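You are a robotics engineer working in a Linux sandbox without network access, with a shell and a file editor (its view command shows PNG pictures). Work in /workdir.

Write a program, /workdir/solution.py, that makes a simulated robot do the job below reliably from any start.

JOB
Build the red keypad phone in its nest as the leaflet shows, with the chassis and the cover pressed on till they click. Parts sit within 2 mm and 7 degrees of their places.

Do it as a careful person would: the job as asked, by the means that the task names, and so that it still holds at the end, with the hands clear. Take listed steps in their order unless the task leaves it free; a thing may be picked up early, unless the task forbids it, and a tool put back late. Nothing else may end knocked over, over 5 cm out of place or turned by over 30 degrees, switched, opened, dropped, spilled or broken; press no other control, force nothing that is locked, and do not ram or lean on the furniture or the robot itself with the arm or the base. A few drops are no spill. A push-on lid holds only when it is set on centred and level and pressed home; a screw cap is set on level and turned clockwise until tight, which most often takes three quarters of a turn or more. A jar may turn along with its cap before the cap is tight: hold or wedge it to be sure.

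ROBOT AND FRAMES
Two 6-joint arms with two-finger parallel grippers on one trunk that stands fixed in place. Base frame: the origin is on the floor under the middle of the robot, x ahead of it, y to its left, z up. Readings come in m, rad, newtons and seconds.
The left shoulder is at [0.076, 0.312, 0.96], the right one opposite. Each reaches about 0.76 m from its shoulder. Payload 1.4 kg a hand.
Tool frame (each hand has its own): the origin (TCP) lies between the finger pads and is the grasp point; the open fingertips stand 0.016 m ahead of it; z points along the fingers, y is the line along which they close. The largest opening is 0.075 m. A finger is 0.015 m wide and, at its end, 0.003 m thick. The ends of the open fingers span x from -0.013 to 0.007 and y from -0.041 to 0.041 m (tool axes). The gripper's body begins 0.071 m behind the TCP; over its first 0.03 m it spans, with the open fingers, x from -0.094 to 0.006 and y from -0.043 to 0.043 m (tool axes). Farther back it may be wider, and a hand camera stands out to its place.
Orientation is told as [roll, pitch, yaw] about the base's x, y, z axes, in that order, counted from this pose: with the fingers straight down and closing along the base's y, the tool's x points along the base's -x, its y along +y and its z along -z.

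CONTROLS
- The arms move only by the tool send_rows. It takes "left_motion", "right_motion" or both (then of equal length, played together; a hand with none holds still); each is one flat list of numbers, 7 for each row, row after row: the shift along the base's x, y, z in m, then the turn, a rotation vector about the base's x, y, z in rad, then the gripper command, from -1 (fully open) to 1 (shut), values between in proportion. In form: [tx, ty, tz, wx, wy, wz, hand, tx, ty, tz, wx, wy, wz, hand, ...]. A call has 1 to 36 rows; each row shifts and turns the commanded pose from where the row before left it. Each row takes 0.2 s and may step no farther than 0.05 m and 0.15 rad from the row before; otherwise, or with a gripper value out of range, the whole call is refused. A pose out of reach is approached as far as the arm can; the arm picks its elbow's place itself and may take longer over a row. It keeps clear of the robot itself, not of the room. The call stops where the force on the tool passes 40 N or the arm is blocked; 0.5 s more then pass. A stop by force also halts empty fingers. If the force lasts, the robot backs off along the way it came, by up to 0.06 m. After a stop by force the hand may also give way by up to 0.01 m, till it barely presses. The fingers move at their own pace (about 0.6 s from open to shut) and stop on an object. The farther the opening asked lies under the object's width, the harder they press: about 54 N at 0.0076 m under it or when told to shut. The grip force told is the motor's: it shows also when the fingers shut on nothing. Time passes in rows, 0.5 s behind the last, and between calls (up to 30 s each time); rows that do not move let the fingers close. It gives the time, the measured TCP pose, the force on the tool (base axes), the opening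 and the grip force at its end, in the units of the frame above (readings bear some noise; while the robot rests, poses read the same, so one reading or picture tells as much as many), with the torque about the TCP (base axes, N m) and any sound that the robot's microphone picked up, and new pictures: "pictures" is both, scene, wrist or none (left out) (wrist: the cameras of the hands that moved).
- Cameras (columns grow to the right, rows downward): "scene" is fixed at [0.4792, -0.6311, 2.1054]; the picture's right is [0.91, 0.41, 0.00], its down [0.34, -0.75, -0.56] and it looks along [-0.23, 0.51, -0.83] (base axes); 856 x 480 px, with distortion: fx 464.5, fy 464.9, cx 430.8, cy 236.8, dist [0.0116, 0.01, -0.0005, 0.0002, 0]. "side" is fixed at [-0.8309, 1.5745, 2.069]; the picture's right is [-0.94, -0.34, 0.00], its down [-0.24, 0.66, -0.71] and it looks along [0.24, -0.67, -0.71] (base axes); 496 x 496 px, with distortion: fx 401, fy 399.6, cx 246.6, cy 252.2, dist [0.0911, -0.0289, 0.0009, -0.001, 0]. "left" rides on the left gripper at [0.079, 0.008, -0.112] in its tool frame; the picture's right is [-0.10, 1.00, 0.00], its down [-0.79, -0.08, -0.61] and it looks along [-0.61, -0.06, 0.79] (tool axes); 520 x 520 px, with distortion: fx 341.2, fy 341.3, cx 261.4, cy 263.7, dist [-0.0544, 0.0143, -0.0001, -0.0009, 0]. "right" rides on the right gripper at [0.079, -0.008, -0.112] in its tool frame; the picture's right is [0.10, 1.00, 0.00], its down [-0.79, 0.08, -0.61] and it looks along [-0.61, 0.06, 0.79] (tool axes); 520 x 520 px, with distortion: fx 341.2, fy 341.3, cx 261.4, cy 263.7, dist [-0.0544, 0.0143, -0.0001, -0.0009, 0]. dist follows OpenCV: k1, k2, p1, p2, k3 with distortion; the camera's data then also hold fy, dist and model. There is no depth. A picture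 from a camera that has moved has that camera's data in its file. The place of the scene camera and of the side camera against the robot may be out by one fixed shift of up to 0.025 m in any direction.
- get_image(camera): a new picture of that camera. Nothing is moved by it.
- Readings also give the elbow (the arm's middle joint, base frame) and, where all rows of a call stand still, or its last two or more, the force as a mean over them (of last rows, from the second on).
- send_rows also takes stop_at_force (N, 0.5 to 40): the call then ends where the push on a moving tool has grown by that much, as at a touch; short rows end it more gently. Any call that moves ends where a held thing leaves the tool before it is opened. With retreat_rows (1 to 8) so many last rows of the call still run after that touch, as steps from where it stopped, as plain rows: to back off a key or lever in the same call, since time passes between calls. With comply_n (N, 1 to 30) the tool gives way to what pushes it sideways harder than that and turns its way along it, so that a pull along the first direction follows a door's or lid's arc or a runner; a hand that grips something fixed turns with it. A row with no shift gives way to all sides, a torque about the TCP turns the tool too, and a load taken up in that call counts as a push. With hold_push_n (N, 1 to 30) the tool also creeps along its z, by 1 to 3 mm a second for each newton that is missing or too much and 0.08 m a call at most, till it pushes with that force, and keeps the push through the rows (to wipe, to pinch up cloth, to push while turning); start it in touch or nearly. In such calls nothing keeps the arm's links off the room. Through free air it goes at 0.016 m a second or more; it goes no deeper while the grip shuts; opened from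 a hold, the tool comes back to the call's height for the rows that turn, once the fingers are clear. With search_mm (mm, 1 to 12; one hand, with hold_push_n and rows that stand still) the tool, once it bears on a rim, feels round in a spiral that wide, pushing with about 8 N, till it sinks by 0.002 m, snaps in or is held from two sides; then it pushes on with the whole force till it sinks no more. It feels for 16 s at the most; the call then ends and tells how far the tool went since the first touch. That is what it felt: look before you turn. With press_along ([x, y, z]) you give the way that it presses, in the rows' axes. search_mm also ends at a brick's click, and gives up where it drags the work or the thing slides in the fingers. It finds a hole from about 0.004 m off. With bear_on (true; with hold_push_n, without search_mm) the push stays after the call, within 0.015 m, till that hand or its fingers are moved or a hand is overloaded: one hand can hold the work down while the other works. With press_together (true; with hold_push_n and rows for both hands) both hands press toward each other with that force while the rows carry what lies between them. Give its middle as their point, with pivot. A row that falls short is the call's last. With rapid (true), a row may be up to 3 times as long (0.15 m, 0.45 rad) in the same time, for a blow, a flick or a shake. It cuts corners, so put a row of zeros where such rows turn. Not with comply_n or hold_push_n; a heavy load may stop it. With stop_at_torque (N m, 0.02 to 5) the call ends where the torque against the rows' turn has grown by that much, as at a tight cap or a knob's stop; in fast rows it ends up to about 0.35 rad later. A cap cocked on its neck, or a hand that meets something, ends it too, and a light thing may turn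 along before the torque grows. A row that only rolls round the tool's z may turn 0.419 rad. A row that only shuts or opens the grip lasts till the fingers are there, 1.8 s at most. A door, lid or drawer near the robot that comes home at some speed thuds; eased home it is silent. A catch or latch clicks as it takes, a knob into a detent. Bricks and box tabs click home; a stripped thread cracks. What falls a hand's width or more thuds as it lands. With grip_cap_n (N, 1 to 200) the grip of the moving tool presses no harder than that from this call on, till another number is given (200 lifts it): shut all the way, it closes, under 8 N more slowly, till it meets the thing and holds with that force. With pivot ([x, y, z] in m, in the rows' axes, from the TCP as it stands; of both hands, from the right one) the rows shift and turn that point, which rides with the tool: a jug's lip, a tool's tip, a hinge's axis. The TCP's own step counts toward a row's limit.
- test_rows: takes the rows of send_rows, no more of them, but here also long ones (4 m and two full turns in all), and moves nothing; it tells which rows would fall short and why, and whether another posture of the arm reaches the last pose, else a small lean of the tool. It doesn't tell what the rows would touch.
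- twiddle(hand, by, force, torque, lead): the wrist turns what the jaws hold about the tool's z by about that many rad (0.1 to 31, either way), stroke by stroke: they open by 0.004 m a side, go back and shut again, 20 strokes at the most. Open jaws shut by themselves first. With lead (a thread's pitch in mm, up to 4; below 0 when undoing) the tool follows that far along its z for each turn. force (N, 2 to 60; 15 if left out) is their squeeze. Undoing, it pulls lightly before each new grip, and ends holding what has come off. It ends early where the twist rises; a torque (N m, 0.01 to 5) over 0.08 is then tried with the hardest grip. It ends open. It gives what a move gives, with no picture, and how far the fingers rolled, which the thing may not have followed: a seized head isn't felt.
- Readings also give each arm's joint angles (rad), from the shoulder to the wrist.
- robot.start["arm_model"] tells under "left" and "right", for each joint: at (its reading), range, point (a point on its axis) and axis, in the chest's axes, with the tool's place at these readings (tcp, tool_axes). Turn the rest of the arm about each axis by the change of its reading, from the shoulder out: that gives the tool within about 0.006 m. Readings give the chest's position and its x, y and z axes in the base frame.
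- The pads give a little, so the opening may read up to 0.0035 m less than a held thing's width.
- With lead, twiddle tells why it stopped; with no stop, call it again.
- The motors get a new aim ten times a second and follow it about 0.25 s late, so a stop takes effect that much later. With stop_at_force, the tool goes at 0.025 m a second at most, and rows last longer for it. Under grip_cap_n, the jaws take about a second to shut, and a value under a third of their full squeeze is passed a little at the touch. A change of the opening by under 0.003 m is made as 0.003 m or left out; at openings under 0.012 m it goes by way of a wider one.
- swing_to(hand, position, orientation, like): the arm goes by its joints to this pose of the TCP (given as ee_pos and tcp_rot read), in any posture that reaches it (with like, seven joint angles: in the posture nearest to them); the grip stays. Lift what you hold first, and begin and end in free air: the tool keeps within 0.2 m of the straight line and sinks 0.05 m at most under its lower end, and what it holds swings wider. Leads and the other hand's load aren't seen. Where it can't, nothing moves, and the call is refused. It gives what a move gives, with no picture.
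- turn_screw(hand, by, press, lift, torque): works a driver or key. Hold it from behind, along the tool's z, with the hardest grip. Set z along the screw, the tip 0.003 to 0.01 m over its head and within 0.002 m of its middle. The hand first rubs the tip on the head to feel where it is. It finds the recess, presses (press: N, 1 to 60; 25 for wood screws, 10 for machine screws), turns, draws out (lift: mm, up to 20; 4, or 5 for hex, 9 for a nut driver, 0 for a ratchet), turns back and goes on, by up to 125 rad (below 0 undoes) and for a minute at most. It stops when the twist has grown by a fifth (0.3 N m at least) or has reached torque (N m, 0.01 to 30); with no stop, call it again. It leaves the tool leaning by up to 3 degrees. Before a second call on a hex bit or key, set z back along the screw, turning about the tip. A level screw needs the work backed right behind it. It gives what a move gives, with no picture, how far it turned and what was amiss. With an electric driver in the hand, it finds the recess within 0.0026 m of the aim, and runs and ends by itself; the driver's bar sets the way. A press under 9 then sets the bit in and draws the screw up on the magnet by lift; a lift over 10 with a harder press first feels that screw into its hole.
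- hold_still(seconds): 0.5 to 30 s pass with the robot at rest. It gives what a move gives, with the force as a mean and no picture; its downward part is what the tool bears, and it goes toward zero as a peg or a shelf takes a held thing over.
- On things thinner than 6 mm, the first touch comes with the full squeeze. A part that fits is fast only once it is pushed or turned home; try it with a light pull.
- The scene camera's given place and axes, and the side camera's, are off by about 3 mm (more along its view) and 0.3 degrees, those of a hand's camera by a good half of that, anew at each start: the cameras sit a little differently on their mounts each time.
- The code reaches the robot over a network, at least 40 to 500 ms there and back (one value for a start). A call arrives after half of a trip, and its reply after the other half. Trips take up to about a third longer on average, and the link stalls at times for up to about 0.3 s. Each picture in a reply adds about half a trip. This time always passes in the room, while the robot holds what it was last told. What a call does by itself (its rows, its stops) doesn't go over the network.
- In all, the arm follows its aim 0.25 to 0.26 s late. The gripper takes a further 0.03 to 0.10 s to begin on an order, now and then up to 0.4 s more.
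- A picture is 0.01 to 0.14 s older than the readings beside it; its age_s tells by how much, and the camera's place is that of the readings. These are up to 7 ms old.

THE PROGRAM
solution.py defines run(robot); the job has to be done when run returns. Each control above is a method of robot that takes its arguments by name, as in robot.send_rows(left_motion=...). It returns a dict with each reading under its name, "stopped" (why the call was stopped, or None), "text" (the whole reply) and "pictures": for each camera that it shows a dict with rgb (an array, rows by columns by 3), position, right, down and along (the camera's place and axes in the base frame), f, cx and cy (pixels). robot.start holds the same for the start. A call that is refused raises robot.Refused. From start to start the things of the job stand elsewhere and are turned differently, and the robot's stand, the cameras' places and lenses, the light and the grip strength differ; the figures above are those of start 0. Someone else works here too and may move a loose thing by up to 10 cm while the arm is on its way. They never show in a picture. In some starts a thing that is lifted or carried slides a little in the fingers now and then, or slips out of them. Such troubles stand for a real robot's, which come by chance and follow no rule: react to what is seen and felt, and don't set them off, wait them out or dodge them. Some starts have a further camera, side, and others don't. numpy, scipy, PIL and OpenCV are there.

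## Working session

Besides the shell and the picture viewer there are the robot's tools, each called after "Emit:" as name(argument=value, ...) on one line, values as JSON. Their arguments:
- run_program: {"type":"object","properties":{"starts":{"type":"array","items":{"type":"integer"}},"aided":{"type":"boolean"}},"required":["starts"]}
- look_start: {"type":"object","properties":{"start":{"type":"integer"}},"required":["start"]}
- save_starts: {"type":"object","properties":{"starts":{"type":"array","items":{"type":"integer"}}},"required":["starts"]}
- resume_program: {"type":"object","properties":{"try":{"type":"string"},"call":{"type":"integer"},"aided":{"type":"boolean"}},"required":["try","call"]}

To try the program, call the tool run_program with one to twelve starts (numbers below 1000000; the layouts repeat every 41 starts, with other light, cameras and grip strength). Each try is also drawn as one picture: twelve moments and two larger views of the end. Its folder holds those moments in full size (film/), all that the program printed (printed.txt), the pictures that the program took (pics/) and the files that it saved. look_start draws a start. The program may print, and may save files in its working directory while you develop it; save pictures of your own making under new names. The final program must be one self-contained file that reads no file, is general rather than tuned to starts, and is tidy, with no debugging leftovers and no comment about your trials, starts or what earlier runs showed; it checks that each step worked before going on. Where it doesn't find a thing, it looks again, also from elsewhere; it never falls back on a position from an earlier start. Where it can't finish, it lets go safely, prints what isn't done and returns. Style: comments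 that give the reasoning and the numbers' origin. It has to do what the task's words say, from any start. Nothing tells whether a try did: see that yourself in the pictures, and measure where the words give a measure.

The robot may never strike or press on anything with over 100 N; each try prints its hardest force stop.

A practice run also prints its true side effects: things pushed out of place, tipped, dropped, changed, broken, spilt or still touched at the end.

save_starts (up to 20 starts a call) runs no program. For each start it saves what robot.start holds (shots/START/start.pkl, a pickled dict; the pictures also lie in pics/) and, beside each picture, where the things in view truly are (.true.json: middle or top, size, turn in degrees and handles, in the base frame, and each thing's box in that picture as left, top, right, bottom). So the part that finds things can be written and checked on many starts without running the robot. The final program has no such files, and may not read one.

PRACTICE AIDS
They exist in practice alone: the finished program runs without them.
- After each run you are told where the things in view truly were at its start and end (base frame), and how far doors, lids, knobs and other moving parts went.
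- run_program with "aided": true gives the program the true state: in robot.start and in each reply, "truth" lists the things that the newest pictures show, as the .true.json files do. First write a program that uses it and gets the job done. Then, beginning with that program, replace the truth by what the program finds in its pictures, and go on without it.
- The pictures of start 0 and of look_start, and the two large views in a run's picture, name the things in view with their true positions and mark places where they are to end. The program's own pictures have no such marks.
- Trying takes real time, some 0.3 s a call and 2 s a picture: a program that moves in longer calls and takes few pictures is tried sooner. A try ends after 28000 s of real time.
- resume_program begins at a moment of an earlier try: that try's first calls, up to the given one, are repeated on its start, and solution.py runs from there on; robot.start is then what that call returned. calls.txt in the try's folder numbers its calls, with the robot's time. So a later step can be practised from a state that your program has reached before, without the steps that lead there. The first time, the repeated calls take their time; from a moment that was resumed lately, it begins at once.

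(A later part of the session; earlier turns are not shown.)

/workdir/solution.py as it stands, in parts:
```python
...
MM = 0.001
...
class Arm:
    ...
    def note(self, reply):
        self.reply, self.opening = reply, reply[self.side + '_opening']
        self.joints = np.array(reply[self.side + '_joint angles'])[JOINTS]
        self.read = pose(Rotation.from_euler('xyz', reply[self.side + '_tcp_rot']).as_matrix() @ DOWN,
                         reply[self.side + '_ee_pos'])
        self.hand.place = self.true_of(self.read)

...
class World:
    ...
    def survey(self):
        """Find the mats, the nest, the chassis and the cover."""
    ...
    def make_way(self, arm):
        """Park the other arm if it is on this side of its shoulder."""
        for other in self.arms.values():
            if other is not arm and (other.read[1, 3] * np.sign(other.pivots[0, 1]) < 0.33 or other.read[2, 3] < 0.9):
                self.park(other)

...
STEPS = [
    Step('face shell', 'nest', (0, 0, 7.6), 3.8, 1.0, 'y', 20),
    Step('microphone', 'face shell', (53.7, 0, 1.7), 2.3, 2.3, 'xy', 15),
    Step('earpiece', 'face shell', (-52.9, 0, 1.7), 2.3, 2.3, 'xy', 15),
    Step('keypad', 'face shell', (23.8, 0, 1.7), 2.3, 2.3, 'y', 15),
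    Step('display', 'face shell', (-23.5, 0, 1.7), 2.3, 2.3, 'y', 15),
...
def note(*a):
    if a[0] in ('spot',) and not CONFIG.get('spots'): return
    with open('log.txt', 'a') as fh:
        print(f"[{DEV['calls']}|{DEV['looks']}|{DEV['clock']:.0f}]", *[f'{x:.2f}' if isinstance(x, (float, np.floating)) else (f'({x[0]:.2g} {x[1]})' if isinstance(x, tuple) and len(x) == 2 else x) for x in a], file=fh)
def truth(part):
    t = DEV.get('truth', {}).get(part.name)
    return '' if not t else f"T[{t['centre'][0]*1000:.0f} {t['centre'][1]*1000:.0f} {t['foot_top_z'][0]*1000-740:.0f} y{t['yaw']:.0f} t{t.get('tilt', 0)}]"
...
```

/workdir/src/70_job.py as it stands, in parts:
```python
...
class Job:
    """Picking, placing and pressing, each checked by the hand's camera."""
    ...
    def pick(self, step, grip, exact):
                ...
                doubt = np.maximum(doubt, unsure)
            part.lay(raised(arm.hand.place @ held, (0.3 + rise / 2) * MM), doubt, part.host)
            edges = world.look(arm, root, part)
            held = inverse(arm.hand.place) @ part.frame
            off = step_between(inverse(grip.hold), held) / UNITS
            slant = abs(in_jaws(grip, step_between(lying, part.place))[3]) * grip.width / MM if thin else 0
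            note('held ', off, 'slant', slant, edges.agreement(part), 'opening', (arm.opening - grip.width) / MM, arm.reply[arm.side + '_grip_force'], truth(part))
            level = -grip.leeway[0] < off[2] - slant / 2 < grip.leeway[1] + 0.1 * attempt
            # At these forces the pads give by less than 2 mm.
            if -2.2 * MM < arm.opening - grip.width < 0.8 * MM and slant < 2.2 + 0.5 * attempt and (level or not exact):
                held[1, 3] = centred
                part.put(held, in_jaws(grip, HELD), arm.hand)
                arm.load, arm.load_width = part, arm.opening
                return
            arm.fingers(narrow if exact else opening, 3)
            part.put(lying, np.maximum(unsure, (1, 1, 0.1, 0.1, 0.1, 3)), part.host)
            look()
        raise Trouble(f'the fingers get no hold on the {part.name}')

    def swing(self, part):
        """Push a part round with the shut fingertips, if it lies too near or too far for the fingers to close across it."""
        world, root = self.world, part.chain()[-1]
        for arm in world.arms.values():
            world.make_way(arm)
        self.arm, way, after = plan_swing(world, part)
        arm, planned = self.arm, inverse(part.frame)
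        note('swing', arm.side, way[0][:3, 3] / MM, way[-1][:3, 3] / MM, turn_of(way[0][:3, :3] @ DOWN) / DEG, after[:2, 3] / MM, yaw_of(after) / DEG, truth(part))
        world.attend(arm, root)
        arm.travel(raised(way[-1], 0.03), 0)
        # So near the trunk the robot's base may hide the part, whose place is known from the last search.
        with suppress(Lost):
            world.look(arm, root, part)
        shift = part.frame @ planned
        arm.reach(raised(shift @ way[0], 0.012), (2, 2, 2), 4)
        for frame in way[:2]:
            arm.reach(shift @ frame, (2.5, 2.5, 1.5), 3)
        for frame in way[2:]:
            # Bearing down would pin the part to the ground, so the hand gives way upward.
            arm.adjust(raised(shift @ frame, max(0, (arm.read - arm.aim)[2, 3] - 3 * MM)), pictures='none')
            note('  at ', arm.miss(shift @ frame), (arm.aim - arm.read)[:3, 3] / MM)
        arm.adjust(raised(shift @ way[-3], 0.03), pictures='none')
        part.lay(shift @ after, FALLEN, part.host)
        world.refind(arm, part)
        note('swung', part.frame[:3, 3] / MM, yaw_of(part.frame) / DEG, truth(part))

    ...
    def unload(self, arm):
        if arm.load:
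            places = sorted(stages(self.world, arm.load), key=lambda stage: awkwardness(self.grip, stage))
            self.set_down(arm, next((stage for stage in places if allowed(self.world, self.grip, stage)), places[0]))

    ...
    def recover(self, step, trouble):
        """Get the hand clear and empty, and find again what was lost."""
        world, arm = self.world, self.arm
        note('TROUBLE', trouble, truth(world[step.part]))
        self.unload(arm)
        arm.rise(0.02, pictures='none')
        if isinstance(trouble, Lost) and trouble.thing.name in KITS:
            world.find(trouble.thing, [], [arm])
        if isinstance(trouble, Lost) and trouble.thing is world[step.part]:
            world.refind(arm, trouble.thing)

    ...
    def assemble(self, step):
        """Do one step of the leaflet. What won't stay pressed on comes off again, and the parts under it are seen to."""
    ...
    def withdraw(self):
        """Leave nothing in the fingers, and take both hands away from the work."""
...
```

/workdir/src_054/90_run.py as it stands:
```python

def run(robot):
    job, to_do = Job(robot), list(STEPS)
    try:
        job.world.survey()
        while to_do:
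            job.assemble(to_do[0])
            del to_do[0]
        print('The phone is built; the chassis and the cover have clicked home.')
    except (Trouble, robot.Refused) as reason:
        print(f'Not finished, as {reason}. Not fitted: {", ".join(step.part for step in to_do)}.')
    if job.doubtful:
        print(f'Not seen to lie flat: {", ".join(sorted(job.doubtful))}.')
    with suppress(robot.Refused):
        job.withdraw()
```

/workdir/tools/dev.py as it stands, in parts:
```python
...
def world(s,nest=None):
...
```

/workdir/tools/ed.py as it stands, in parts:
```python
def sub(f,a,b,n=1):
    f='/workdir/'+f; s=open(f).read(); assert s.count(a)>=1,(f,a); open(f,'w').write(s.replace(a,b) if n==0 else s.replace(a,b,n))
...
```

```bash
cd /workdir && cat src/40_arm.py
```

```text
# -------------------------------------------------------------------- arms

DOWN = np.diag([-1.0, 1.0, -1.0])       # the tool's axes at roll = pitch = yaw = 0
JOINTS = [0, 1, 3, 4, 5, 6]             # the third of the seven readings is no joint
FULL_OPENING = 0.075
FINGER_END = 16.3                       # mm ahead of the TCP, where the fingertips touch
TRAVEL_Z = BENCH_Z + 0.065              # the TCP's height between places: the tips pass 20 mm over the phone
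# How far a joint's command runs ahead before the joint follows (friction, and play in the base joint).
SLACK = np.array([6.0, 9.0, 5.5, 5.0, 4.5, 4.0]) * 1e-3
STEADY_BEND = 0.7                       # with its elbow straighter than this (rad) the hand wanders by some mm
MOST_LAG = 0.008                        # a command this far beyond an obstacle presses with about 4 N


class Trouble(Exception):
    """A step didn't work."""


class Lost(Trouble):
    """A thing is not where it was, or has left the fingers."""

    def __init__(self, thing):
        super().__init__(f'the {thing.name} is not where it was')
        self.thing = thing


def tool_axes(yaw, lean=0.0):
    """Fingers down, closing along y at yaw 0, and leaning away from the camera about the closing axis."""
    return turn([0, 0, yaw]) @ turn([0, -lean, 0]) @ DOWN


def fingertip(axes):
    """From the TCP to where the shut fingers first touch a level top: their flat end, or its edge."""
    ends = np.array([[6, 0, FINGER_END], [-6.3, 0, FINGER_END]]) * MM @ axes.T
    return ends[ends[:, 2] < ends[:, 2].min() + 0.7 * MM].mean(0)


def raised(frame, height):
    return flat_pose(0, 0, height) @ frame


def line(start, end, pace, least=1):
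    """Frames from start (left out) to end, at most pace metres and 0.12 rad apart."""
    shift, swing = end[:3, 3] - start[:3, 3], turn_of(end[:3, :3] @ start[:3, :3].T)
    count = max(least, int(np.ceil(max(np.linalg.norm(shift) / pace, np.linalg.norm(swing) / 0.12))))
    return [pose(turn(swing * share) @ start[:3, :3], start[:3, 3] + shift * share)
            for share in np.arange(1, count + 1) / count]


class Arm:
    """One arm: its kinematics, its readings, and where its hand truly is."""

    def __init__(self, robot, side):
        self.robot, self.side = robot, side
        start, model = robot.start, robot.start['arm_model'][side]
        chest = pose(np.array(start['chest axes']).T, start['chest position'])
        self.zero, self.limits = np.array(model['at'])[JOINTS], np.array(model['range'])[JOINTS]
        self.pivots = apply(chest, np.array(model['point'])[JOINTS])
        axes = np.array(model['axis'])[JOINTS] @ chest[:3, :3].T
        self.axes = axes / np.linalg.norm(axes, axis=1, keepdims=True)
        self.tool = chest @ pose(nearest_turn(np.array(model['tool_axes']).T), model['tcp'])
        self.hand = Thing(side + ' hand', None, np.eye(4))
        self.error = np.zeros(6)
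        self.note(start)
        picture = start['pictures'][side]
        lens = pose(nearest_turn(np.c_[picture['right'], picture['down'], picture['along']]), picture['position'])
        self.camera = Thing(side + ' camera', None, inverse(self.read) @ lens, SURE, self.hand)
        self.cast = np.zeros(3)
        self.aim, self.grip, self.strain, self.adrift = self.read, -1.0, np.zeros(6), False
        self.load, self.load_width, self.sounds = None, 0.0, set()

    def forward(self, joints):
        """The tool's frame at these joint angles, and its motion per joint (shift over turn)."""
        frame, axes, pivots = np.eye(4), [], []
        for axis, pivot, rotation in zip(self.axes, self.pivots, turn(self.axes * (joints - self.zero)[:, None])):
            axes.append(frame[:3, :3] @ axis)
            pivots.append(apply(frame, pivot))
            frame = frame @ pose(rotation, pivot - rotation @ pivot)
        frame = frame @ self.tool
        return frame, np.c_[np.cross(axes, frame[:3, 3] - pivots), axes].T

    def heading(self, frame):
        """The way that the arm points, seen from above, when its hand is at this frame."""
        return np.arctan2(*(frame[:2, 3] - self.pivots[0, :2])[::-1])

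    def solve(self, frame):
        """The joint angles for a tool frame, elbow up, or None if it is out of reach."""
        joints = np.array([0, 0.7, 1.4, 0.8, np.pi / 2, 0])
        joints[0] = self.heading(frame) * self.axes[0, 2]
        rest = self.forward(joints)
        joints[5] = wrapped(yaw_of(frame) - yaw_of(rest[0])) * np.sign(rest[1][5, 5])
        for _ in range(25):
            now, motion = self.forward(joints)
            miss = np.r_[frame[:3, 3] - now[:3, 3], turn_of(frame[:3, :3] @ now[:3, :3].T)]
            if np.abs(miss).max() < 1e-5:
                return joints
            step = motion.T @ np.linalg.solve(motion @ motion.T + 1e-6 * np.eye(6), miss)
            joints = np.clip(joints + step * min(1, 0.5 / np.abs(step).max()), *self.limits.T)
        return None

    def room(self, frame, bend=STEADY_BEND):
        """How far (rad) the joints stay from their limits and the elbow from this bend, at a true pose."""
        joints = self.solve(self.read_of(frame))
        if joints is None:
            return -1.0
        return min((joints - self.limits[:, 0]).min(), (self.limits[:, 1] - joints).min(), (joints[2] - bend) / 2)

    # The hand's error against its reading is nearly constant in the upright plane of the arm.

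    def plane(self, frame):
        return turn([0, 0, self.heading(frame)])

    def true_of(self, read, sign=1):
        plane, error = self.plane(read), sign * self.error
        return pose(turn(plane @ error[3:]) @ read[:3, :3], read[:3, 3] + plane @ error[:3])

    def read_of(self, true):
        return self.true_of(true, -1)

    def learn_error(self, read):
        plane, true = self.plane(read), self.hand.place
        self.error = np.r_[(true[:3, 3] - read[:3, 3]) @ plane, turn_of(true[:3, :3] @ read[:3, :3].T) @ plane]

    def note(self, reply):
        self.reply, self.opening = reply, reply[self.side + '_opening']
        self.joints = np.array(reply[self.side + '_joint angles'])[JOINTS]
        self.read = pose(Rotation.from_euler('xyz', reply[self.side + '_tcp_rot']).as_matrix() @ DOWN,
                         reply[self.side + '_ee_pos'])
        self.hand.place = self.true_of(self.read)

    def rows(self, aims):
        """The rows that lead through these frames, and the frame that they end at."""
        rows, end = [], self.aim
        for aim in aims:
            # The robot takes rows to 0.1 mm, so the running sum is kept of the rounded ones.
            row = np.round(np.r_[aim[:3, 3] - end[:3, 3], turn_of(aim[:3, :3] @ end[:3, :3].T)], 4)
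            end = pose(turn(row[3:]) @ end[:3, :3], end[:3, 3] + row[:3])
            rows += row.tolist() + [self.grip]
        return {self.side + '_motion': rows}, end

    def send(self, aims, opening=None, **options):
        """Command these frames, one a row, and return the last reply."""
        if opening is not None:
            self.grip = float(np.clip(1 - 2 * opening / FULL_OPENING, -1, 1))
        for first in range(0, len(aims), 36):
            rows, end = self.rows(aims[first:first + 36])
            reply = self.robot.send_rows(**{**rows, 'pictures': 'wrist' if first + 36 >= len(aims) else 'none', **options})
            self.note(reply)
            self.sounds |= {sound for sound in ('snap', 'click', 'pop') if sound in reply['text'].partition('heard:')[2]}
            halted = bool(reply['stopped']) or 'out of reach' in reply['text']
            self.aim, self.strain, self.adrift = (self.read, np.zeros(6), True) if halted else (end, self.strain, self.adrift)
            # The pads give by up to 3.5 mm; fingers that come closer, or as close as told, are empty.
            empty = max(self.load_width - 4 * MM, (1 - self.grip) / 2 * FULL_OPENING + 0.5 * MM)
            if self.load and ('left the tool' in reply['text'] or self.opening < empty):
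                part, self.load = self.load, None
                part.put(part.frame, SURE)
                raise Lost(part)
            if halted:
                # The arm was still moving then, so the picture and the readings don't agree.
                self.reply = {**reply, 'pictures': {}}
                break
        return reply

    def clears_body(self, *targets):
        """Whether the robot lets the arm go to these true poses, and 8 mm nearer to its trunk."""
        aims, joints = [], self.joints
        for target in targets:
            inward = target[:3, 3] * [-1, -1, 0]
            end = self.solve(self.read_of(flat_pose(*0.008 * inward / np.linalg.norm(inward)) @ target))
            if end is None:
                return False
            aims += [self.forward(joints + (end - joints) * share)[0] for share in (1 / 3, 2 / 3, 1)]
            joints = end
        return 'body' not in self.robot.test_rows(**self.rows(aims)[0])['text']

    def view(self):
        if self.side not in self.reply['pictures']:
            self.fingers(None, 1)
        picture = self.reply['pictures'].get(self.side) or self.robot.get_image(camera=self.side)['pictures'][self.side]
        view = View(picture, self.camera, self.opening)
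        view.cast, view.read = self.cast, self.read
        return view

    def route(self, target):
        """Frames up to the travel height, across by the joints, and down to the true pose target."""
        end = self.read_of(target)
        if np.linalg.norm(step_between(self.aim, end) * [1, 1, 0, 0.03, 0.03, 0.03]) < 0.02:
            return line(self.aim, end, 0.02)
        level = TRAVEL_Z - self.error[2]
        up, over = (raised(frame, max(0, level - frame[2, 3])) for frame in (self.aim, end))
        first, last = self.solve(up), self.solve(over)
        if first is None:
            up, first = self.aim, self.joints
        if last is None:
            raise Trouble('it is out of reach')
        count = int(max(np.linalg.norm(over[:3, 3] - up[:3, 3]) / 0.036,
                        (np.abs(last - first) @ [1, 0, 0.3, 0.5, 0.5, 1]) / 0.125)) + 2
        frames = line(self.aim, up, 0.015) if up[2, 3] > self.aim[2, 3] else []
        for share in np.arange(1, count + 1) / count:
            frame = self.forward(first + (last - first) * share)[0]
            frame = raised(frame, max(0, level - frame[2, 3]))
            frames += line(frames[-1] if frames else self.aim, frame, 0.045)
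        return frames + (line(over, end, 0.015, 2) if over[2, 3] > end[2, 3] else [])

    def travel(self, target, opening=None, **options):
        """Go to the true pose target through free air."""
        # With the elbow nearly straight, the joints' friction may read as a force that stops the arm; so it gets a second go.
        for _ in range(2):
            aims = self.route(target)
            before, after = (self.solve(frame) for frame in ([self.aim] + aims)[-2:])
            self.strain = np.zeros(6) if before is None or after is None else np.clip((after - before) / SLACK / 2, -1, 1)
            adrift, self.adrift = self.adrift, False
            stopped = self.send(aims + aims[-1:], opening, **options)['stopped']
            if adrift and not self.adrift:
                # After a halt the robot's aim is known to a centimetre only. In free air it leads the hand by the slack.
                self.aim = flat_pose(*self.forward(self.joints)[1][:3] @ (self.strain * SLACK)) @ self.read
            if not stopped or self.joints[2] > STEADY_BEND:
                return

    def adjust(self, target, opening=None, **options):
        """A small move of the hand to the true pose target.

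        A joint that is to move against the way it is strained gets its slack added, so that
        all joints set off together and the hand goes straight.
        """
        lag = np.clip(self.aim[:3, 3] - self.read[:3, 3], -MOST_LAG, MOST_LAG)
        frames = pose(self.aim[:3, :3], self.read[:3, 3] + lag), self.read_of(target), self.read
        commanded, wanted, now = joints = [self.solve(frame) for frame in frames]
        if any(angles is None for angles in joints):
            return self.send(line(self.aim, self.read_of(target), 0.01, 2), opening, **options)
        way = wanted - now
        want = np.tanh(way / 0.002)
        taken_up = 0.7 * (want - self.strain) * np.abs(want)
        self.strain = self.strain + taken_up / 0.7
        start = commanded + taken_up * SLACK
        count = 1 + int(np.linalg.norm(target[:3, 3] - self.hand.place[:3, 3]) / 0.004 + np.abs(way).max() / 0.08)
        aims = [self.forward(start + way * share)[0] for share in np.arange(1, count + 1) / count]
        # A picture is a little older than the readings, so the hand rests for a row before one.
        return self.send(aims + aims[-1:] * ('pictures' not in options), opening, **options)

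    def fingertips(self, frame):
        """The corners of the fingers' ends, with the hand at this frame."""
        return apply(frame, [[x * 6 * MM, y * self.opening / 2, FINGER_END * MM] for x in (-1, 1) for y in (-1, 1)])

    def miss(self, target):
        """How far (mm) the hand is from a true pose: along and across its jaws, and in height."""
        off = self.hand.place[:3, 3] - target[:3, 3]
        across = target[:3, 1]
        return np.array([off @ np.cross(across, [0, 0, -1]), off @ across, off[2]]) / MM

    def creep(self, target, opening=None):
        """One small step toward the true pose target.

        Each new aim leaves the soft arm some 0.5 mm off at random. Correcting that in full would
        only add to it, so a step makes up for less than half of the miss, and for 1.5 mm at most.
        """
        shift, swing = 0.4 * (target - self.hand.place)[:3, 3], 0.4 * turn_of(target[:3, :3] @ self.hand.place[:3, :3].T)
        shift[:2] /= max(1, np.linalg.norm(shift[:2]) / (1.5 * MM))
        lag = np.clip((self.aim - self.read)[:3, 3] + shift, -MOST_LAG, MOST_LAG)
        self.send([pose(turn(swing) @ self.aim[:3, :3], self.read[:3, 3] + lag)], opening, pictures='none')

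    def reach(self, target, within, tries=12):
        """Move until the readings put the hand within so many mm of the target."""
        for number in range(tries):
            if np.linalg.norm(step_between(self.hand.place, target) / UNITS) > (5 if number else 2.5):
                self.adjust(target, pictures='none')
            else:
                self.creep(target)
            if (np.abs(self.miss(target)) < within).all():
                break

    def settle(self, target, opening, within, least):
        """The same in at least so many steps, with the fingers working by 3 mm at about this opening.

        Moving fingers shake the joints loose, and the hand then sinks or rises by up to 3 mm to
        where it is in balance. So that is done now, and not when they close on a part.
        """
        for number in range(1, 30):
            self.creep(target, opening + 3.2 * MM * (self.opening < opening + 1.6 * MM))
            if number >= least and (np.abs(self.miss(target)) < within).all():
                break

    def lower(self, target, deep):
        """Feel the way down to the true pose target; under deep (mm) over it, a stop is taken for the bottom.

        What lands on a wall bears on it with some 2 N only, and the next steps slide it off.
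        """
        lowest, stalled = np.inf, 0
        for _ in range(40):
            self.creep(raised(target, (self.miss(target)[2] - 3.5) * MM))
            height, bearing = self.miss(target)[2], (self.read - self.aim)[2, 3] > MOST_LAG - 2.5 * MM
            lowest, stalled = (height, 0) if height < lowest - 0.3 else (lowest, stalled + bearing)
            if height < 0.5 or stalled >= (2 if height < deep else 10):
                break

    def stir(self, target):
        """Bear down and circle about the true pose target, till what is held has sunk to it over a snug fit.

        Friction holds the hand still against the first 7 to 12 mm of command, so the circles
        widen till it truly goes round by 2 mm. They narrow again at the end, which frees the joints.
        """
        def circle(radii, angles):
            middle = raised(self.read_of(target), self.miss(target)[2] * MM - MOST_LAG)
            self.send([flat_pose(radius * np.cos(angle), radius * np.sin(angle), 0) @ middle
                       for radius, angle in np.broadcast(radii, angles)], pictures='none')

        wide, angles = 5 * MM, np.arange(-5, 1) * np.pi / 6
        while self.miss(target)[2] > 0.4 and angles[-1] < 9 * np.pi:
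            last, angles = self.read, angles + np.pi
            circle(wide, angles)
            went = np.linalg.norm((self.read - last)[:2, 3]) / 2
            note('  stir', wide / MM, went / MM, self.miss(target), np.array(self.reply[self.side + '_force']))
            wide = min(wide + np.clip(2 * MM - went, -MM, 1.5 * MM), 12 * MM)
        if angles[-1] > 0:
            circle(np.linspace(wide - 2 * MM, 0, 18), angles[-1] + np.arange(1, 19) * np.pi / 6)
            self.strain = np.zeros(6)

    def rise(self, height, **options):
        return self.adjust(raised(self.hand.place, height), **options)

    def relax(self):
        """Take the strain off the joints, so that none breaks loose later."""
        self.strain = np.zeros(6)
        self.send([self.read], pictures='none')

    def fingers(self, opening, rows, **options):
        return self.send([self.aim] * rows, opening, **options)
```

```bash
cd /workdir && cat src/00_head.py src/50_world.py
```

```text
"""Build the red keypad phone in its nest.

The arms are soft and their readings are millimetres and degrees out, while the parts have some
0.6 mm of play. So all places come from the hands' cameras: the edges of block models of the parts
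are fitted to each picture, which tells where the hand is against the mat or the nest, how the part
lies in the fingers, and afterwards whether it lies flat in its seat.
"""


# --------------------------------------------------------------- the bench

BENCH_AREA = (0.14, 0.76, -0.52, 0.52)
# Where a hand's camera looks from when it searches: x, y (for the left hand), z and lean.
LOOKOUTS = [(0.24, 0.22, 1.0, -5), (0.36, 0.2, 1.0, 0), (0.46, 0.24, 0.92, 0), (0.52, 0.33, 0.92, 14),
            (0.48, 0.15, 0.91, 15), (0.24, 0.05, 0.97, -5), (0.26, 0.38, 0.97, -5), (0.36, 0.05, 0.93, 6)]
PARKED = (0.27, 0.4, 0.95)
ON_RISER = (0.2, 0.2, 0.05, 0.1, 0.1, 0.3)
LYING = (0, 0, 1.5, 2, 2, 0)            # on the bench, on a mat, or aslant on its edge
FALLEN = (3, 3, 1, 5, 5, 8)
# Where a lost part is sought from: metres ahead and aside of its last place, and the hand's turn.
SEARCH = [(0, 0, 0), (0.07, 0, 0), (-0.07, 0, 0), (0, 0.08, 50), (0, -0.08, -50), (0, 0, 80), (0, 0, -80)]


def is_large(part):
    return part.shape.size.max() > 0.1


class World:
    """What is known of the things on the bench, and the looking that keeps it true."""

    def __init__(self, robot):
        self.arms = {side: Arm(robot, side) for side in ('left', 'right')}
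        self.things = {name: Thing(name, shape, flat_pose(0, 0, BENCH_Z)) for name, shape in SHAPES.items()}
        for mat, kit in KITS.items():
            for name, spot in kit.items():
                self[name].put(flat_pose(*np.array([*spot, RISER_TOP[mat]]) * MM), ON_RISER, self[mat])
        self.known, self.fixes = [], {}

    def __getitem__(self, name):
        return self.things[name]

    def group(self, host):
        """The host and all that it carries."""
        return sorted((thing for thing in self.things.values() if host in thing.chain()), key=lambda thing: thing is not host)

    def besides(self, part):
        return [thing for thing in self.known if thing is not part]

    def park(self, arm):
        x, y, z = PARKED
        arm.travel(pose(tool_axes(0), [x, y * np.sign(arm.pivots[0, 1]), z]), pictures='none')

    def lookout(self, arm, number):
        x, y, z, lean = LOOKOUTS[number]
        arm.travel(pose(tool_axes(0, lean * DEG), [x, y * np.sign(arm.pivots[0, 1]), z]), FULL_OPENING)
        return arm.view()

    def survey(self):
        """Find the mats, the nest, the chassis and the cover."""
        views = []
        for side, arm in self.arms.items():
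            self.make_way(arm)
            mine = [self.lookout(arm, number) for number in range(3)]
            settle_camera(mine)
            arm.cast = colour_cast(mine)
            for view in mine:
                view.cast = arm.cast
            self.find(self[side + ' mat'], [(arm, view) for view in mine[:2]], [arm], first=True)
            self.square_up(arm, self[side + ' mat'], mine)
            views += [(arm, view) for view in mine]
        for name in ('nest', 'chassis', 'battery cover'):
            self.find(self[name], views, list(self.arms.values())[::-1])

    def square_up(self, arm, mat, views):
        """One picture can't tell a turned mat from a turned hand; the hand's way over the mat can."""
        seen = []
        for view in views:
            if self.fix(arm, mat, view, 0.7):
                seen.append((arm.hand.place, view.read))
        if len(seen) > 1:
            true, read = (np.array([complex(*frame[:2, 3]) for frame in frames]) for frames in zip(*seen))
            angle = np.angle(np.vdot(true - true.mean(), read - read.mean()))
            shift = read.mean() - true.mean() * np.exp(1j * angle)
            change = flat_pose(shift.real, shift.imag, 0, angle)
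            mat.put(change @ mat.place, SURE)
            arm.hand.place = change @ seen[-1][0]
            arm.learn_error(seen[-1][1])
        arm.note(arm.reply)

    def make_way(self, arm):
        """Park the other arm if it is on this side of its shoulder."""
        for other in self.arms.values():
            if other is not arm and (other.read[1, 3] * np.sign(other.pivots[0, 1]) < 0.33 or other.read[2, 3] < 0.9):
                self.park(other)

    def find(self, thing, views, arms, first=False):
        """Search the views for the thing, and then new ones from the other lookouts."""
        if self.spot(thing, views, BENCH_AREA, first):
            return
        for number in list(range(3, len(LOOKOUTS))) + [2, 1, 0]:
            for arm in arms:
                self.make_way(arm)
                if self.spot(thing, [(arm, self.lookout(arm, number))], BENCH_AREA, first):
                    return
        raise Trouble(f'the {thing.name} is not to be seen')

    def spot(self, thing, views, area, first=False):
        """Put a loose thing where the views show it best; False if none shows it well."""
        group = self.group(thing)
        others = [other for other in self.known if other not in group]
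        cell = np.clip(np.hypot(*thing.shape.size[:2]) / 45, 1 * MM, 5 * MM)
        trials = []
        for arm, view in views:
            arm.hand.put(arm.true_of(view.read), SURE)
            thing.put(flat_pose(0, 0, BENCH_Z), SURE)
            found = sightings(view, group, others, area, cell)
            trials += [(score, place, arm, view) for score, place in found]
        best = None
        for _, place, arm, view in sorted(trials, key=lambda trial: -trial[0])[:2 if first else 6]:
            for half_turn in (0,) if first else (0, np.pi):
                # Before its first fix a hand's tilt is some degrees out; only then is it fitted too.
                arm.hand.put(arm.true_of(view.read), (5, 5, 5, 4, 4, 2) if first else (0, 0, 2, 0.3, 0.3, 0))
                lying = (1.5, 1.5, 1.5) if thing.name not in (*KITS, 'nest') else (0, 0, 0)
                thing.put(place @ flat_pose(0, 0, lying[0] * MM, half_turn), (40, 40, *lying, 15))
                edges = fit(view, group + others, [arm.hand, thing], (12, 9, 6, 4, 3, 2), group)
                share, count = edges.agreement() if edges else (0, 0)
                merit = share ** 2 * np.sqrt(count)
                note('spot', thing.name, arm.side, thing.place[:3, 3], yaw_of(thing.place) / DEG, share, count)
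                if share > 0.6 and count > 30 and (best is None or merit > best[0]):
                    best = merit, thing.place, arm, view, arm.hand.place
        if best is not None:
            _, place, arm, view, arm.hand.place = best
            thing.put(place, SURE if thing.name in (*KITS, 'nest') else LYING)
            self.known = others + group
            if first:
                arm.learn_error(view.read)
        for arm, _ in views:
            arm.note(arm.reply)
        return best is not None

    def refind(self, arm, part):
        """Search round its last place for a part that has slipped or been moved, and then all over."""
        last = part.frame
        self.known = self.besides(part)
        heading = arm.heading(last)
        # From this height the smallest part is some 15 px long and the view covers 9 cm to each side.
        height = 0.09 + 0.8 * part.shape.size.max()
        for ahead, aside, swing in SEARCH:
            middle = apply(flat_pose(*last[:2, 3], BENCH_Z, heading), [ahead, aside, 0])
            frames = [pose(axes, middle - axes[:, 2] * height)
                      for axes in (tool_axes(heading + swing * DEG, lean * DEG) for lean in (0, 15, -15, 30, 45))]
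            frame = next((frame for frame in frames if arm.room(frame, 0.3) > 0.05 and arm.clears_body(frame)), None)
            if frame is not None:
                arm.travel(frame, FULL_OPENING)
                if self.make_out(arm, part, last, middle, 0.12):
                    return
        for number in range(len(LOOKOUTS)):
            for arm in self.arms.values():
                self.make_way(arm)
                self.lookout(arm, number)
                if self.make_out(arm, part, last, arm.hand.place[:3, 3], 0.2):
                    return
        raise Trouble(f'the {part.name} is not to be seen')

    def set_apart(self, part, frame):
        """A large part on the bench is a root of its own: it shows enough edges to fix a hand by."""
        part.put(frame, LYING)
        self.fixes = {key: fix for key, fix in self.fixes.items() if part.name not in key}

    def nearest_root(self, point):
        def distance(root):
            beyond = np.abs(apply(inverse(root.frame), point)[:2]) - root.shape.size[:2] / 2
            return np.linalg.norm(np.maximum(beyond, 0))

        root = min((self[name] for name in ('nest', *KITS)), key=distance)
        return root, distance(root)

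    def make_out(self, arm, part, last, middle, span):
        """Seek the part in the newest picture, lying on whatever is there; False if it doesn't show."""
        view, others = arm.view(), self.known
        self.fix(arm, self.nearest_root(middle)[0], view, 0.6)
        eye, top = arm.camera.frame[:3, 3], [0, 0, part.shape.high[0, 2]]
        part.put(flat_pose(0, 0, BENCH_Z + 0.007), SURE)
        area = np.repeat(middle[:2], 2) + [-span, span, -span, span]
        cell = np.clip(np.hypot(*part.shape.size[:2]) / 45, 1 * MM, 5 * MM)
        best = None
        for _, seen in sightings(view, [part], others, area, cell, 4):
            ray = apply(seen, top) - eye
            for quarter in range(4):
                place = seen @ flat_pose(0, 0, 0, quarter * np.pi / 2)
                for _ in range(3):
                    # The part is where the ray to its top meets the height that it would lie at.
                    place = rested(others, part, place)
                    place[:3, 3] += eye + ray * (apply(place, top)[2] - eye[2]) / ray[2] - apply(place, top)
                for reaches in ((8, 6, 4, 3), (3.01, 2)):
                    part.put(place, FALLEN)
                    edges = fit(view, others + [part], [part], reaches, [part])
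                    place = rested(others, part, part.place)
                share = edges.agreement()[0] if edges else 0
                alike = resemblance(view, others + [part], part)
                # A part that looks the same both ways round has most likely kept its turn.
                merit = share * alike * (1 + 0.06 * np.cos(yaw_of(part.place) - yaw_of(last)))
                note('make out', part.name, part.place[:3, 3] / MM, yaw_of(part.place) / DEG, share, alike)
                if share > 0.45 and alike > 0.35 and (best is None or merit > best[0]):
                    best = merit, part.place
        if best is not None:
            root, distance = self.nearest_root(best[1][:3, 3])
            if is_large(part) and (distance > 0 or root.name in KITS):
                self.set_apart(part, best[1])
            else:
                part.lay(best[1], FALLEN, root)
            self.known = others + [part]
        record(self, arm, part, view, None)
        return best is not None

    def attend(self, arm, root):
        """Take up the hand's error as it was last seen at this root."""
        if (arm.side, root.name) in self.fixes:
            arm.error = self.fixes[arm.side, root.name][1]
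            arm.note(arm.reply)

    def look(self, arm, root, part=None):
        """Fix the hand, what it holds and what the root carries by the newest picture."""
        last = self.fixes.get((arm.side, root.name))
        moved = step_between(last[0], arm.read) if last else np.ones(6)
        view, far = arm.view(), min(1, np.linalg.norm(moved[:3]) / 0.4 + np.linalg.norm(moved[3:]) / 6)
        edges = self.fix(arm, root, view, far, part)
        # Close over a part there may be too little else in view; then the part itself has to do.
        if edges is None and part is not None and part.host is root:
            edges = self.fix(arm, root, view, far)
        if edges is None:
            self.fixes.pop((arm.side, root.name), None)
            raise Lost(root)
        arm.learn_error(arm.read)
        self.fixes[arm.side, root.name] = arm.read, arm.error
        return edges

    def fix(self, arm, root, view, far, part=None):
        """Fit a view; far (0 to 1) tells how far the hand has come since its error was last seen."""
        hand, lens = arm.hand, arm.camera.place
        ground = [thing for thing in self.known if root in thing.chain()]
        tracked = ground + [thing for thing in self.known if hand in thing.chain()]
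        # A part that has been touched may lie elsewhere, so the hand isn't fixed by it.
        if part is not root and part in ground and part.doubt[0] > 0.5 * MM:
            ground.remove(part)
        start = arm.true_of(view.read)

        def attempts():
            """Ever wider searches (far, turn of the camera), as long as the best fit is a poor one."""
            yield far, np.zeros(3)
            for wide, enough in [(far, 0.6 if far < 0.1 else 0.8)] + [(1, 0.55)] * int(far < 0.7):
                if share < enough:
                    hand.place = start
                    yield from ((wide, swing) for swing in camera_turns(view, self.known, (4 + 4 * wide) * DEG, ground, 2))

        merit, share, place, doubt = 30, 0, None, None
        for wide, swing in attempts():
            hand.put(start, np.repeat([1.5 + 9 * wide, 0.25 + wide], 3))
            hand.place = start @ lens @ pose(turn(swing), np.zeros(3)) @ inverse(lens)
            edges = fit(view, self.known, [hand], (9, 6, 4, 3), ground)
            agreed, count = edges.agreement() if edges else (0, 0)
            # A freer hand fits a little better in any case, so it has to fit clearly better.
            if count / (1.25 if wide > far else 1) > merit:
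                merit, share, place, doubt = count / (1.25 if wide > far else 1), agreed, hand.place, hand.doubt
        if share < 0.4:
            hand.place = start
            record(self, arm, root, view, None)
            return None
        hand.place, hand.doubt = place, doubt
        if part is not None and part.host is hand:
            # What slides in the fingers slides downward, by up to the 6 mm that they cover of it.
            part.place = pose(part.place[:3, :3], part.expected[:3, 3])
            slide_to_fit([view], self.known, part, 6 * MM)
        elif part is not None and part is not root:
            slide_to_fit([view], self.known, part)
        edges = fit(view, self.known, [hand] + [thing for thing in tracked if thing.doubt.any()], (3.01, 2.5, 2), tracked)
        record(self, arm, root, view, edges)
        return edges
```

```bash
cd /workdir && cat > /tmp/e.py <<'EOF'
from ed import *
sub('src/70_job.py', """            # At these forces the pads give by less than 2 mm.
            if -2.2 * MM < arm.opening - grip.width < 0.8 * MM and slant < 2.2 + 0.5 * attempt and (level or not exact):
""", """            # At these forces the pads give by less than 2 mm; jaws that have met nothing stop as told, with no force.
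            gripped = -2.2 * MM < arm.opening - grip.width < 0.8 * MM and arm.reply[arm.side + '_grip_force'] > 2
            if gripped and slant < 2.2 + 0.5 * attempt and (level or not exact):
""")
sub('src/70_job.py', """        note('TROUBLE', trouble, truth(world[step.part]))
""", """        note('TROUBLE', trouble, truth(world[step.part]))
        print(f'Trying the {step.part} again, as {trouble}.')
""")
open('src/90_run.py','w').write('''

def run(robot):
    job, to_do = Job(robot), list(STEPS)
    try:
        job.world.survey()
        while to_do:
            job.assemble(to_do[0])
            print(f'Fitted the {to_do.pop(0).part}.')
        print('The phone is built; the chassis and the cover have clicked home.')
    # Whatever has ended the work, the hands still have to be emptied and taken clear.
    except Exception as reason:
        print(f'Not finished, as {reason}. Not fitted: {", ".join(step.part for step in to_do)}.')
    if job.doubtful:
        print(f'Not seen to lie flat: {", ".join(sorted(job.doubtful))}.')
    job.withdraw()
''')
sub('src/70_job.py', """        for arm in world.arms.values():
            with suppress(Trouble):
                self.unload(arm)
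        for arm in world.arms.values():
            with suppress(Trouble):
                world.make_way(arm)
""", """        for action, arm in product((self.unload, world.make_way), world.arms.values()):
            try:
                action(arm)
            except Exception as reason:
                print(f'The hands may not be clear, as {reason}.')
""")
EOF
PYTHONPATH=tools:$PYTHONPATH python /tmp/e.py && grep -h "^.*held " runs/05[456]_*/log.txt | awk '{for(i=1;i<=NF;i++) if($i=="opening") print $(i+1), $(i+2)}' | sort -k2 -n | awk '{b=int($2); c[b]++} END{for(k in c) print k, c[k]}' | sort -n; ./final.sh; python tools/names.py solution.py; wc -l solution.py
```

```text
0 9
1 1
9 9
10 5
11 5
12 18
13 26
14 52
15 38
16 30
17 17
18 10
19 9
20 8
21 6
22 8
23 9
24 6
25 5
26 4
27 2
29 1
30 1
32 1
33 2
34 1
37 2
38 1
39 1
40 1
42 1
unused globals ['GOLD', 'run']
unused methods []
long lines 4 >120: 35
2037 solution.py
```

```bash
cd /workdir && cat src/60_plan.py src/10_geom.py
```

```text
# ---------------------------------------------------------------- planning

Step = namedtuple('Step', 'part host seat wall tip across squeeze')
# The leaflet's steps in order. seat: the part's place in its host (mm). wall: how high the walls
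# or pins that guide it stand over the seat. tip: the fingertips' height over its underside, chosen
# to clear these walls. across: the axes along which the fingers have room beside it. squeeze: in N.
STEPS = [
    Step('face shell', 'nest', (0, 0, 7.6), 3.8, 1.0, 'y', 20),
    Step('microphone', 'face shell', (53.7, 0, 1.7), 2.3, 2.3, 'xy', 15),
    Step('earpiece', 'face shell', (-52.9, 0, 1.7), 2.3, 2.3, 'xy', 15),
    Step('keypad', 'face shell', (23.8, 0, 1.7), 2.3, 2.3, 'y', 15),
    Step('display', 'face shell', (-23.5, 0, 1.7), 2.3, 2.3, 'y', 15),
    Step('main board', 'face shell', (0, 0, 6.3), 3, -1.6, 'y', 15),
    Step('chassis', 'face shell', (0, 0, 5), 2.8, 2.0, 'y', 25),
    Step('vibration motor', 'chassis', (-17.8, 0, 7.05), 3, 2.6, 'y', 15),
    Step('torch lamp', 'chassis', (-50.8, 15.6, 7.05), 3, 2.8, 'xy', 15),
    Step('camera', 'chassis', (-50.8, -8, 7.05), 3, 2.8, 'x', 15),
    Step('aerial', 'chassis', (53.4, 0, 7.05), 3, 2.8, 'xy', 15),
    Step('loudspeaker', 'chassis', (-33, 0, 7.05), 3, 2.8, 'y', 15),
    Step('test card', 'chassis', (-2, 0, 10.55), 1.5, -4.5, 'xy', 14),
    Step('small battery', 'chassis', (28, 0, 7.05), 3, 2.8, 'y', 20),
    Step('battery cover', 'chassis', (0, 0, 9), 3, 2.0, 'y', 25),
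]
BOARD, CARD = STEPS[5], STEPS[12]
CLICKING = ('chassis', 'battery cover')
# The steps whose parts lie in sight until this part covers them.
COVERED = {'main board': STEPS[1:5], 'chassis': [BOARD], 'battery cover': STEPS[7:14]}
LEANS = (0, 5, -5, 10, -10, 15, 20, -20, 25, 30, 35, 40, 45)
ROLLS = (3, -3, 6, -6, 9, -9, 12, -12)  # degrees; beyond 12 the upper finger would pass over the card
FETCH_TIP = 0.5                         # mm, as tip above, for a grip that only brings a part to the bench
CLEAR_BELOW = -1.5                      # mm: with the ground lower than this under a part's sides, it lies free
DETOUR_COST = 1.5                       # as much as a lean of 18 degrees
SWING = 45 * DEG                        # how far one push turns a part that no grip reaches
# hold: the hand's frame in the part's. leeway: how much higher and lower (mm) the fingers may come to hold it.
# The hand leans about the line along which its fingers close, and rolls that line out of level.
Grip = namedtuple('Grip', 'arm hold width yaw lean leeway roll', defaults=[0])
# The free bench, in x and y from the nest, which is fixed on it: up to its edges, the leaflet and the next kit.
FREE_BENCH = np.array([[-0.234, -0.4], [0.185, 0.4]])


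def hold_on(shape, yaw, lean, tip):
    """The hand's frame in a part's frame, with the fingers' patch of contact at the part's middle."""
    x, z = (values.ravel() for values in np.meshgrid(np.arange(-20, 6.1, 0.2), np.arange(FINGER_END, 0, -0.2)))
    # The inner face of a finger: a straight front edge, a flat end and a slanting back edge.
    face = np.c_[x, 0 * x, z][x > -6.3 - 0.73 * (FINGER_END - z)] * MM
    axes = tool_axes(yaw, lean)
    face = face @ axes.T
    lift = tip - face[:, 2].min()
    touching = (face[:, 2] + lift >= 0) & (face[:, 2] + lift <= shape.high[0, 2])
    return pose(axes, [*-face[touching, :2].mean(0), lift])


def grips_on(shape, arms, across, tip, leeway):
    """All the ways to hold a part; at yaw 0 the fingers close along its y."""
    return [Grip(arm, hold_on(shape, yaw * DEG, lean * DEG, tip * MM), shape.size[int(yaw % 180 == 0)], yaw, lean, leeway)
            for lean in LEANS for yaw in (0, 90, 180, 270) for arm in arms
            if 'xy'[yaw % 180 == 0] in across and shape.size[int(yaw % 180 == 0)] < FULL_OPENING - 0.01]


def card_grips(world):
    """The ways to hold the card. Each degree of roll lets the hand take it by its ends 3 mm farther off."""
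    level = grips_on(SHAPES[CARD.part], world.arms.values(), CARD.across, CARD.tip, (2.2, 2.5))
    # Rolled, the lower finger has to stay off the mat, and the upper one has less to spare.
    return level + [grip._replace(hold=pose(turn([roll * DEG, 0, 0]), [0, 0, 0.1 * abs(roll) * MM]) @ grip.hold,
                                  leeway=(2.2 - 0.15 * abs(roll), 2.5), roll=roll)
                    for grip in level for roll in ROLLS if grip.yaw % 180 == 0 and grip.lean in (0, 10, -10, 20, -20)]


def shield_grips(world):
    """The ways to hold the board by its larger shield, which stands 2 mm over it."""
    board = SHAPES['main board']
    shield = Shape(slab(*(board.high - board.low)[1, :2] / MM, 0, 2, STEEL))
    return [grip._replace(hold=flat_pose(*board.middle[1], board.high[0, 2]) @ grip.hold)
            for grip in grips_on(shield, world.arms.values(), 'xy', FETCH_TIP, (1, 1))]


def awkwardness(grip, *places, bend=STEADY_BEND):
    """How poor a grip is for a part at these places: a lean narrows both the hold and the view."""
    room = 1
    for place in places:
        end = place @ grip.hold
        room = min(room, grip.arm.room(end, bend))
        if room < 0.07 or grip.arm.room(raised(end, TRAVEL_Z + 0.005 - end[2, 3]), bend - 0.3) < 0.07:
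            return np.inf
    return (grip.lean / 15) ** 2 + (grip.roll / 8) ** 2 + 0.1 / room


def ranked(grips, *places, bend=STEADY_BEND):
    """The grips that reach all the places, as (cost, grip), best first."""
    costs = [(awkwardness(grip, *places, bend=bend), grip) for grip in grips]
    return sorted((entry for entry in costs if entry[0] < np.inf), key=lambda entry: entry[0])


def fitting_grips(world, step, seat):
    """The grips with which a part can be put into its seat, best first."""
    # Too high, the fingers hold too little of a part; too low, they stand on the walls of its seat.
    grips = card_grips(world) if step is CARD else grips_on(SHAPES[step.part], world.arms.values(), step.across, step.tip, (1, 1.6))
    return [grip for _, grip in ranked(grips, seat)]


def allowed(world, grip, *places):
    world.make_way(grip.arm)
    return grip.arm.clears_body(*[place @ grip.hold for place in places])


def crowding(world, part, grip, place):
    """How high (mm) over the lower edges of a part at this place the ground is where the open fingers must go."""
    # A card that has shifted on its riser is pushed back by the fingers, which come down 3.5 mm from it.
    gaps = np.linspace(3.5 if part.name == CARD.part else 1, 8, 5) * MM
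    along, gap, side = (values.ravel() for values in np.meshgrid(np.linspace(-7, 7, 6) * MM, gaps, (-1, 1)))
    edges, spots = (apply(place @ flat_pose(0, 0, 0, grip.yaw * DEG), np.c_[along, side * (grip.width / 2 + out), 0 * along])
                    for out in (0, gap))
    return (heights(world.besides(part), spots) - edges[:, 2]).max() / MM


def hemmed_in(world, part, grip, place):
    """Whether a large part lies so close to something that less than 3 mm of its side is free."""
    return is_large(part) and crowding(world, part, grip, place) > max(part.shape.high[0, 2] / MM - 3, 1)


def fetching_grips(world, part, place, across='xy'):
    """The grips (cost, grip) that only have to lift the part from this place, best first."""
    grips = grips_on(part.shape, world.arms.values(), across, FETCH_TIP, (2.2, 4))
    # The fingers have more room beside a large part, so the arm may be less steady.
    grips = ranked(grips, place, bend=0.4 if is_large(part) else STEADY_BEND)
    return sorted(((0.15 * cost + max(0, crowding(world, part, grip, place)), grip) for cost, grip in grips
                   if not hemmed_in(world, part, grip, place)), key=lambda entry: entry[0])[:10]


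def astray(world, points):
    """How far each point lies outside the free bench."""
    low, high = world['nest'].frame[:2, 3] + FREE_BENCH
    return np.maximum(low - points[..., :2], points[..., :2] - high).max(-1)


def stages(world, part):
    """For twelve turns of the part, the place nearest to the nest's front with room for it and the fingers."""
    length, width = sorted(part.shape.size[:2])[::-1]
    spine = np.linspace(-0.5, 0.5, 5)[:, None] * (length - width) * np.eye(3)[part.shape.size[:2].argmax()]
    spots = np.stack(np.meshgrid(np.arange(0.25, 0.55, 0.01), np.arange(-0.4, 0.4, 0.01), BENCH_Z), -1).reshape(-1, 3)
    spots = spots[np.linalg.norm(spots - world['nest'].frame[:3, 3] + [0.07, 0, 0], axis=1).argsort()]
    for yaw in np.arange(12) * 30 * DEG:
        points = spots[:, None] + apply(flat_pose(0, 0, 0, yaw), spine)
        clear = astray(world, points).max(1) < -width / 2 - 0.01
        for thing in world.besides(part):
            beyond = np.abs(apply(inverse(thing.frame), points)[..., :2]) - thing.shape.size[:2] / 2
            clear &= np.linalg.norm(np.maximum(beyond, 0), axis=2).min(1) > width / 2 + 0.02
        if clear.any():
            yield flat_pose(*spots[clear.argmax()], yaw)


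def detours(world, step, fitting, seat):
    """The ways (cost, grip, stage, later grip) of bringing a part to its seat by way of the bench."""
    part = world[step.part]
    # At its seat the fingers have room only where they had it to put the part in.
    at_seat = np.linalg.norm(step_between(seat, part.frame) / UNITS / [4, 4, 8, 99, 99, 20]) < 1
    fetching = fetching_grips(world, part, part.frame, step.across if at_seat else 'xy')
    for stage in stages(world, part):
        way = np.linalg.norm((stage - seat)[:2, 3])
        for later_cost, later in ranked(fitting[:4], stage, seat)[:2]:
            for cost, grip in fetching:
                yield DETOUR_COST + cost + 0.15 * awkwardness(grip, stage) + later_cost + 2 * way, grip, stage, later


def plan(world, step, seat, failed):
    """The grip for the part where it lies, and where to put it down for a better one (None: straight to its seat).

    failed lists the names of the grips that have been tried in vain at this place. If no grip reaches, both are None.
    """
    def price(option):
        return option[0] + 2 * failed.count(name_of(option[1]))

    def options():
        part, fitting = world[step.part], fitting_grips(world, step, seat)
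        fallen = part.doubt[2] > 0.5 * MM
        # The card flips far more easily between its sides than between its ends, which are worth a straighter elbow.
        direct = [(cost + 6 * (step is CARD and grip.yaw % 180 > 0), grip, None, None)
                  for cost, grip in ranked(fitting, part.frame, seat, bend=0.62 if step is CARD else STEADY_BEND)
                  if not hemmed_in(world, part, grip, part.frame)]
        # What is thin can be taken by its edges only where they lie free.
        if step.tip < 0:
            ways = [option for option in direct if crowding(world, part, option[1], part.frame) < CLEAR_BELOW]
            if step is BOARD and fallen:
                ways += [(cost + DETOUR_COST, grip, None, None) for cost, grip in ranked(shield_grips(world), part.frame, seat)]
            yield from sorted(ways, key=price)
            return
        # A small part that has fallen goes by the bench in any case: there it lies flat and at a known height.
        if fallen and not is_large(part):
            direct = []
        yield from sorted((option for option in direct if price(option) < DETOUR_COST), key=price)
        yield from sorted(direct + list(detours(world, step, fitting, seat)), key=price)[:40]

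    lying = world[step.part].frame
    for cost, grip, stage, later in options():
        if cost < np.inf and (allowed(world, grip, lying, seat) if stage is None
                              else allowed(world, grip, lying, stage) and allowed(world, later, stage, seat)):
            return grip, stage
    return None, None


def outlooks(arm, spot):
    """The cost and the poses of the hand with its fingertips at a spot, turned 60 degrees to either side if it reaches."""
    for swing, lean in product((60, 45, 30), (10, 20, 30, 40)):
        turns = [tool_axes(arm.heading(spot) + side * swing * DEG, lean * DEG) for side in (-1, 1)]
        frames = [pose(axes, spot[:3, 3] - fingertip(axes)) for axes in turns]
        if all(arm.room(raised(frame, max(0, TRAVEL_Z - frame[2, 3])), 0.3) > 0.05 for frame in frames):
            return lean - swing, frames
    return np.inf, frames


def swung(part, pivot, angle):
    """The part's frame after a turn about the point that lies so far along its x."""
    middle = apply(part.frame, [pivot, 0, 0])
    return flat_pose(*middle, angle) @ flat_pose(*-middle) @ part.frame


def swings(world, part):
    """The ways (cost, contact, pivot, angle) of pushing one end of a part round the other, toward where a grip reaches it."""
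    length, width = part.shape.size[:2]
    # The grid is widened by the room that the fingers need afterwards.
    grid = top_grid(part, 9) * [1, 1.4, 0]
    for end, side, offset in product((-1, 1), (-1, 1), (0.2, 0.38)):
        # Pushed at e from its middle, a slab turns about a point 0.08 L^2 / e to the other side.
        pivot, angle = -end * length * 0.08 / offset, -end * side * SWING
        points = np.array([apply(swung(part, pivot, angle * share), grid) for share in (0.5, 1)]).reshape(-1, 3)
        blocked = np.maximum(heights(world.besides(part), points) - points[:, 2] - MM, 0.5 * astray(world, points)).clip(0, 6 * MM)
        # What stands near the pivot only turns the part; what stands before the finger is pushed along.
        cost = 10 * np.mean(blocked / MM * np.tile((grid[:, 0] - pivot) / length * 2, 2) ** 2)
        # A part may lag behind the push, so it should be in reach before the end; else a second swing is needed.
        places = [(share, swung(part, pivot, share * angle)) for share in (0.75, 1.3)]
        then = next((share + 0.3 * price for share, place in places
                     for price, grip in fetching_grips(world, part, place) if allowed(world, grip, place)), None)
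        if then is not None:
            yield cost + then, np.array([end * offset * length, side * width / 2, part.shape.high[0, 2] - 3 * MM]), pivot, angle


def plan_swing(world, part):
    """The arm, the hand's way and the part's place afterwards, for the best swing that a hand can make."""
    # At best the fingertips come down 12 mm clear of the part; if they can't, on its rim or on its top.
    options = sorted(product(swings(world, part), (12, 6, 0, -6)), key=lambda option: option[0][0] - 0.08 * option[1])
    for (_, contact, pivot, angle), behind in options:
        tips = [apply(part.frame, contact + [0, np.sign(contact[1]) * gap * MM, 0]) for gap in (behind + 7, behind, behind - 5)]
        tips = np.array(tips + [apply(swung(part, pivot, angle * share), contact) for share in np.linspace(0.1, 1, 11)])
        if (heights(world.besides(part), tips) > tips[:, 2]).any():
            continue
        for lean, arm in product((0, 10, -10, 20, -20, 30, -30, 40, 45), world.arms.values()):
            axes = tool_axes(0, lean * DEG)
            way = [pose(axes, tip - fingertip(axes)) for tip in tips[1:]]
            if (min(arm.room(frame, 0.45) for frame in way[::4]) > 0.03 and arm.room(raised(way[-1], 0.05), 0.3) > 0.02
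                    and arm.clears_body(way[0], way[-1])):
                return arm, way, swung(part, pivot, angle)
    raise Trouble(f'no hand reaches the {part.name}')


def name_of(grip):
    return grip.arm.side, grip.yaw, grip.lean, grip.roll
from collections import namedtuple
from contextlib import suppress
from itertools import product

import cv2
import numpy as np
from scipy.optimize import linprog
from scipy.spatial.transform import Rotation

MM = 0.001
DEG = np.pi / 180
UNITS = np.repeat([MM, DEG], 3)


# ---------------------------------------------------------------- geometry

def turn(vector):
    return Rotation.from_rotvec(vector).as_matrix()


def turn_of(matrix):
    return Rotation.from_matrix(matrix).as_rotvec()


def pose(rotation, position):
    frame = np.eye(4)
    frame[:3, :3], frame[:3, 3] = rotation, position
    return frame


def flat_pose(x, y, z, yaw=0.0):
    return pose(turn([0, 0, yaw]), [x, y, z])


def inverse(frame):
    return pose(frame[:3, :3].T, -frame[:3, :3].T @ frame[:3, 3])


def apply(frame, points):
    return np.asarray(points) @ frame[:3, :3].T + frame[:3, 3]


def nudged(frame, step):
    """The frame after a shift step[:3] and a turn step[3:] in its own axes."""
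    return frame @ pose(turn(step[3:]), step[:3])


def step_between(start, end):
    """The step for which nudged(start, step) is end."""
    relative = inverse(start) @ end
    return np.r_[relative[:3, 3], turn_of(relative[:3, :3])]


def yaw_of(frame):
    return np.arctan2(frame[1, 0], frame[0, 0])


def wrapped(angle):
    return (angle + np.pi) % (2 * np.pi) - np.pi


def nearest_turn(matrix):
    left, _, right = np.linalg.svd(matrix)
    return left @ right
```

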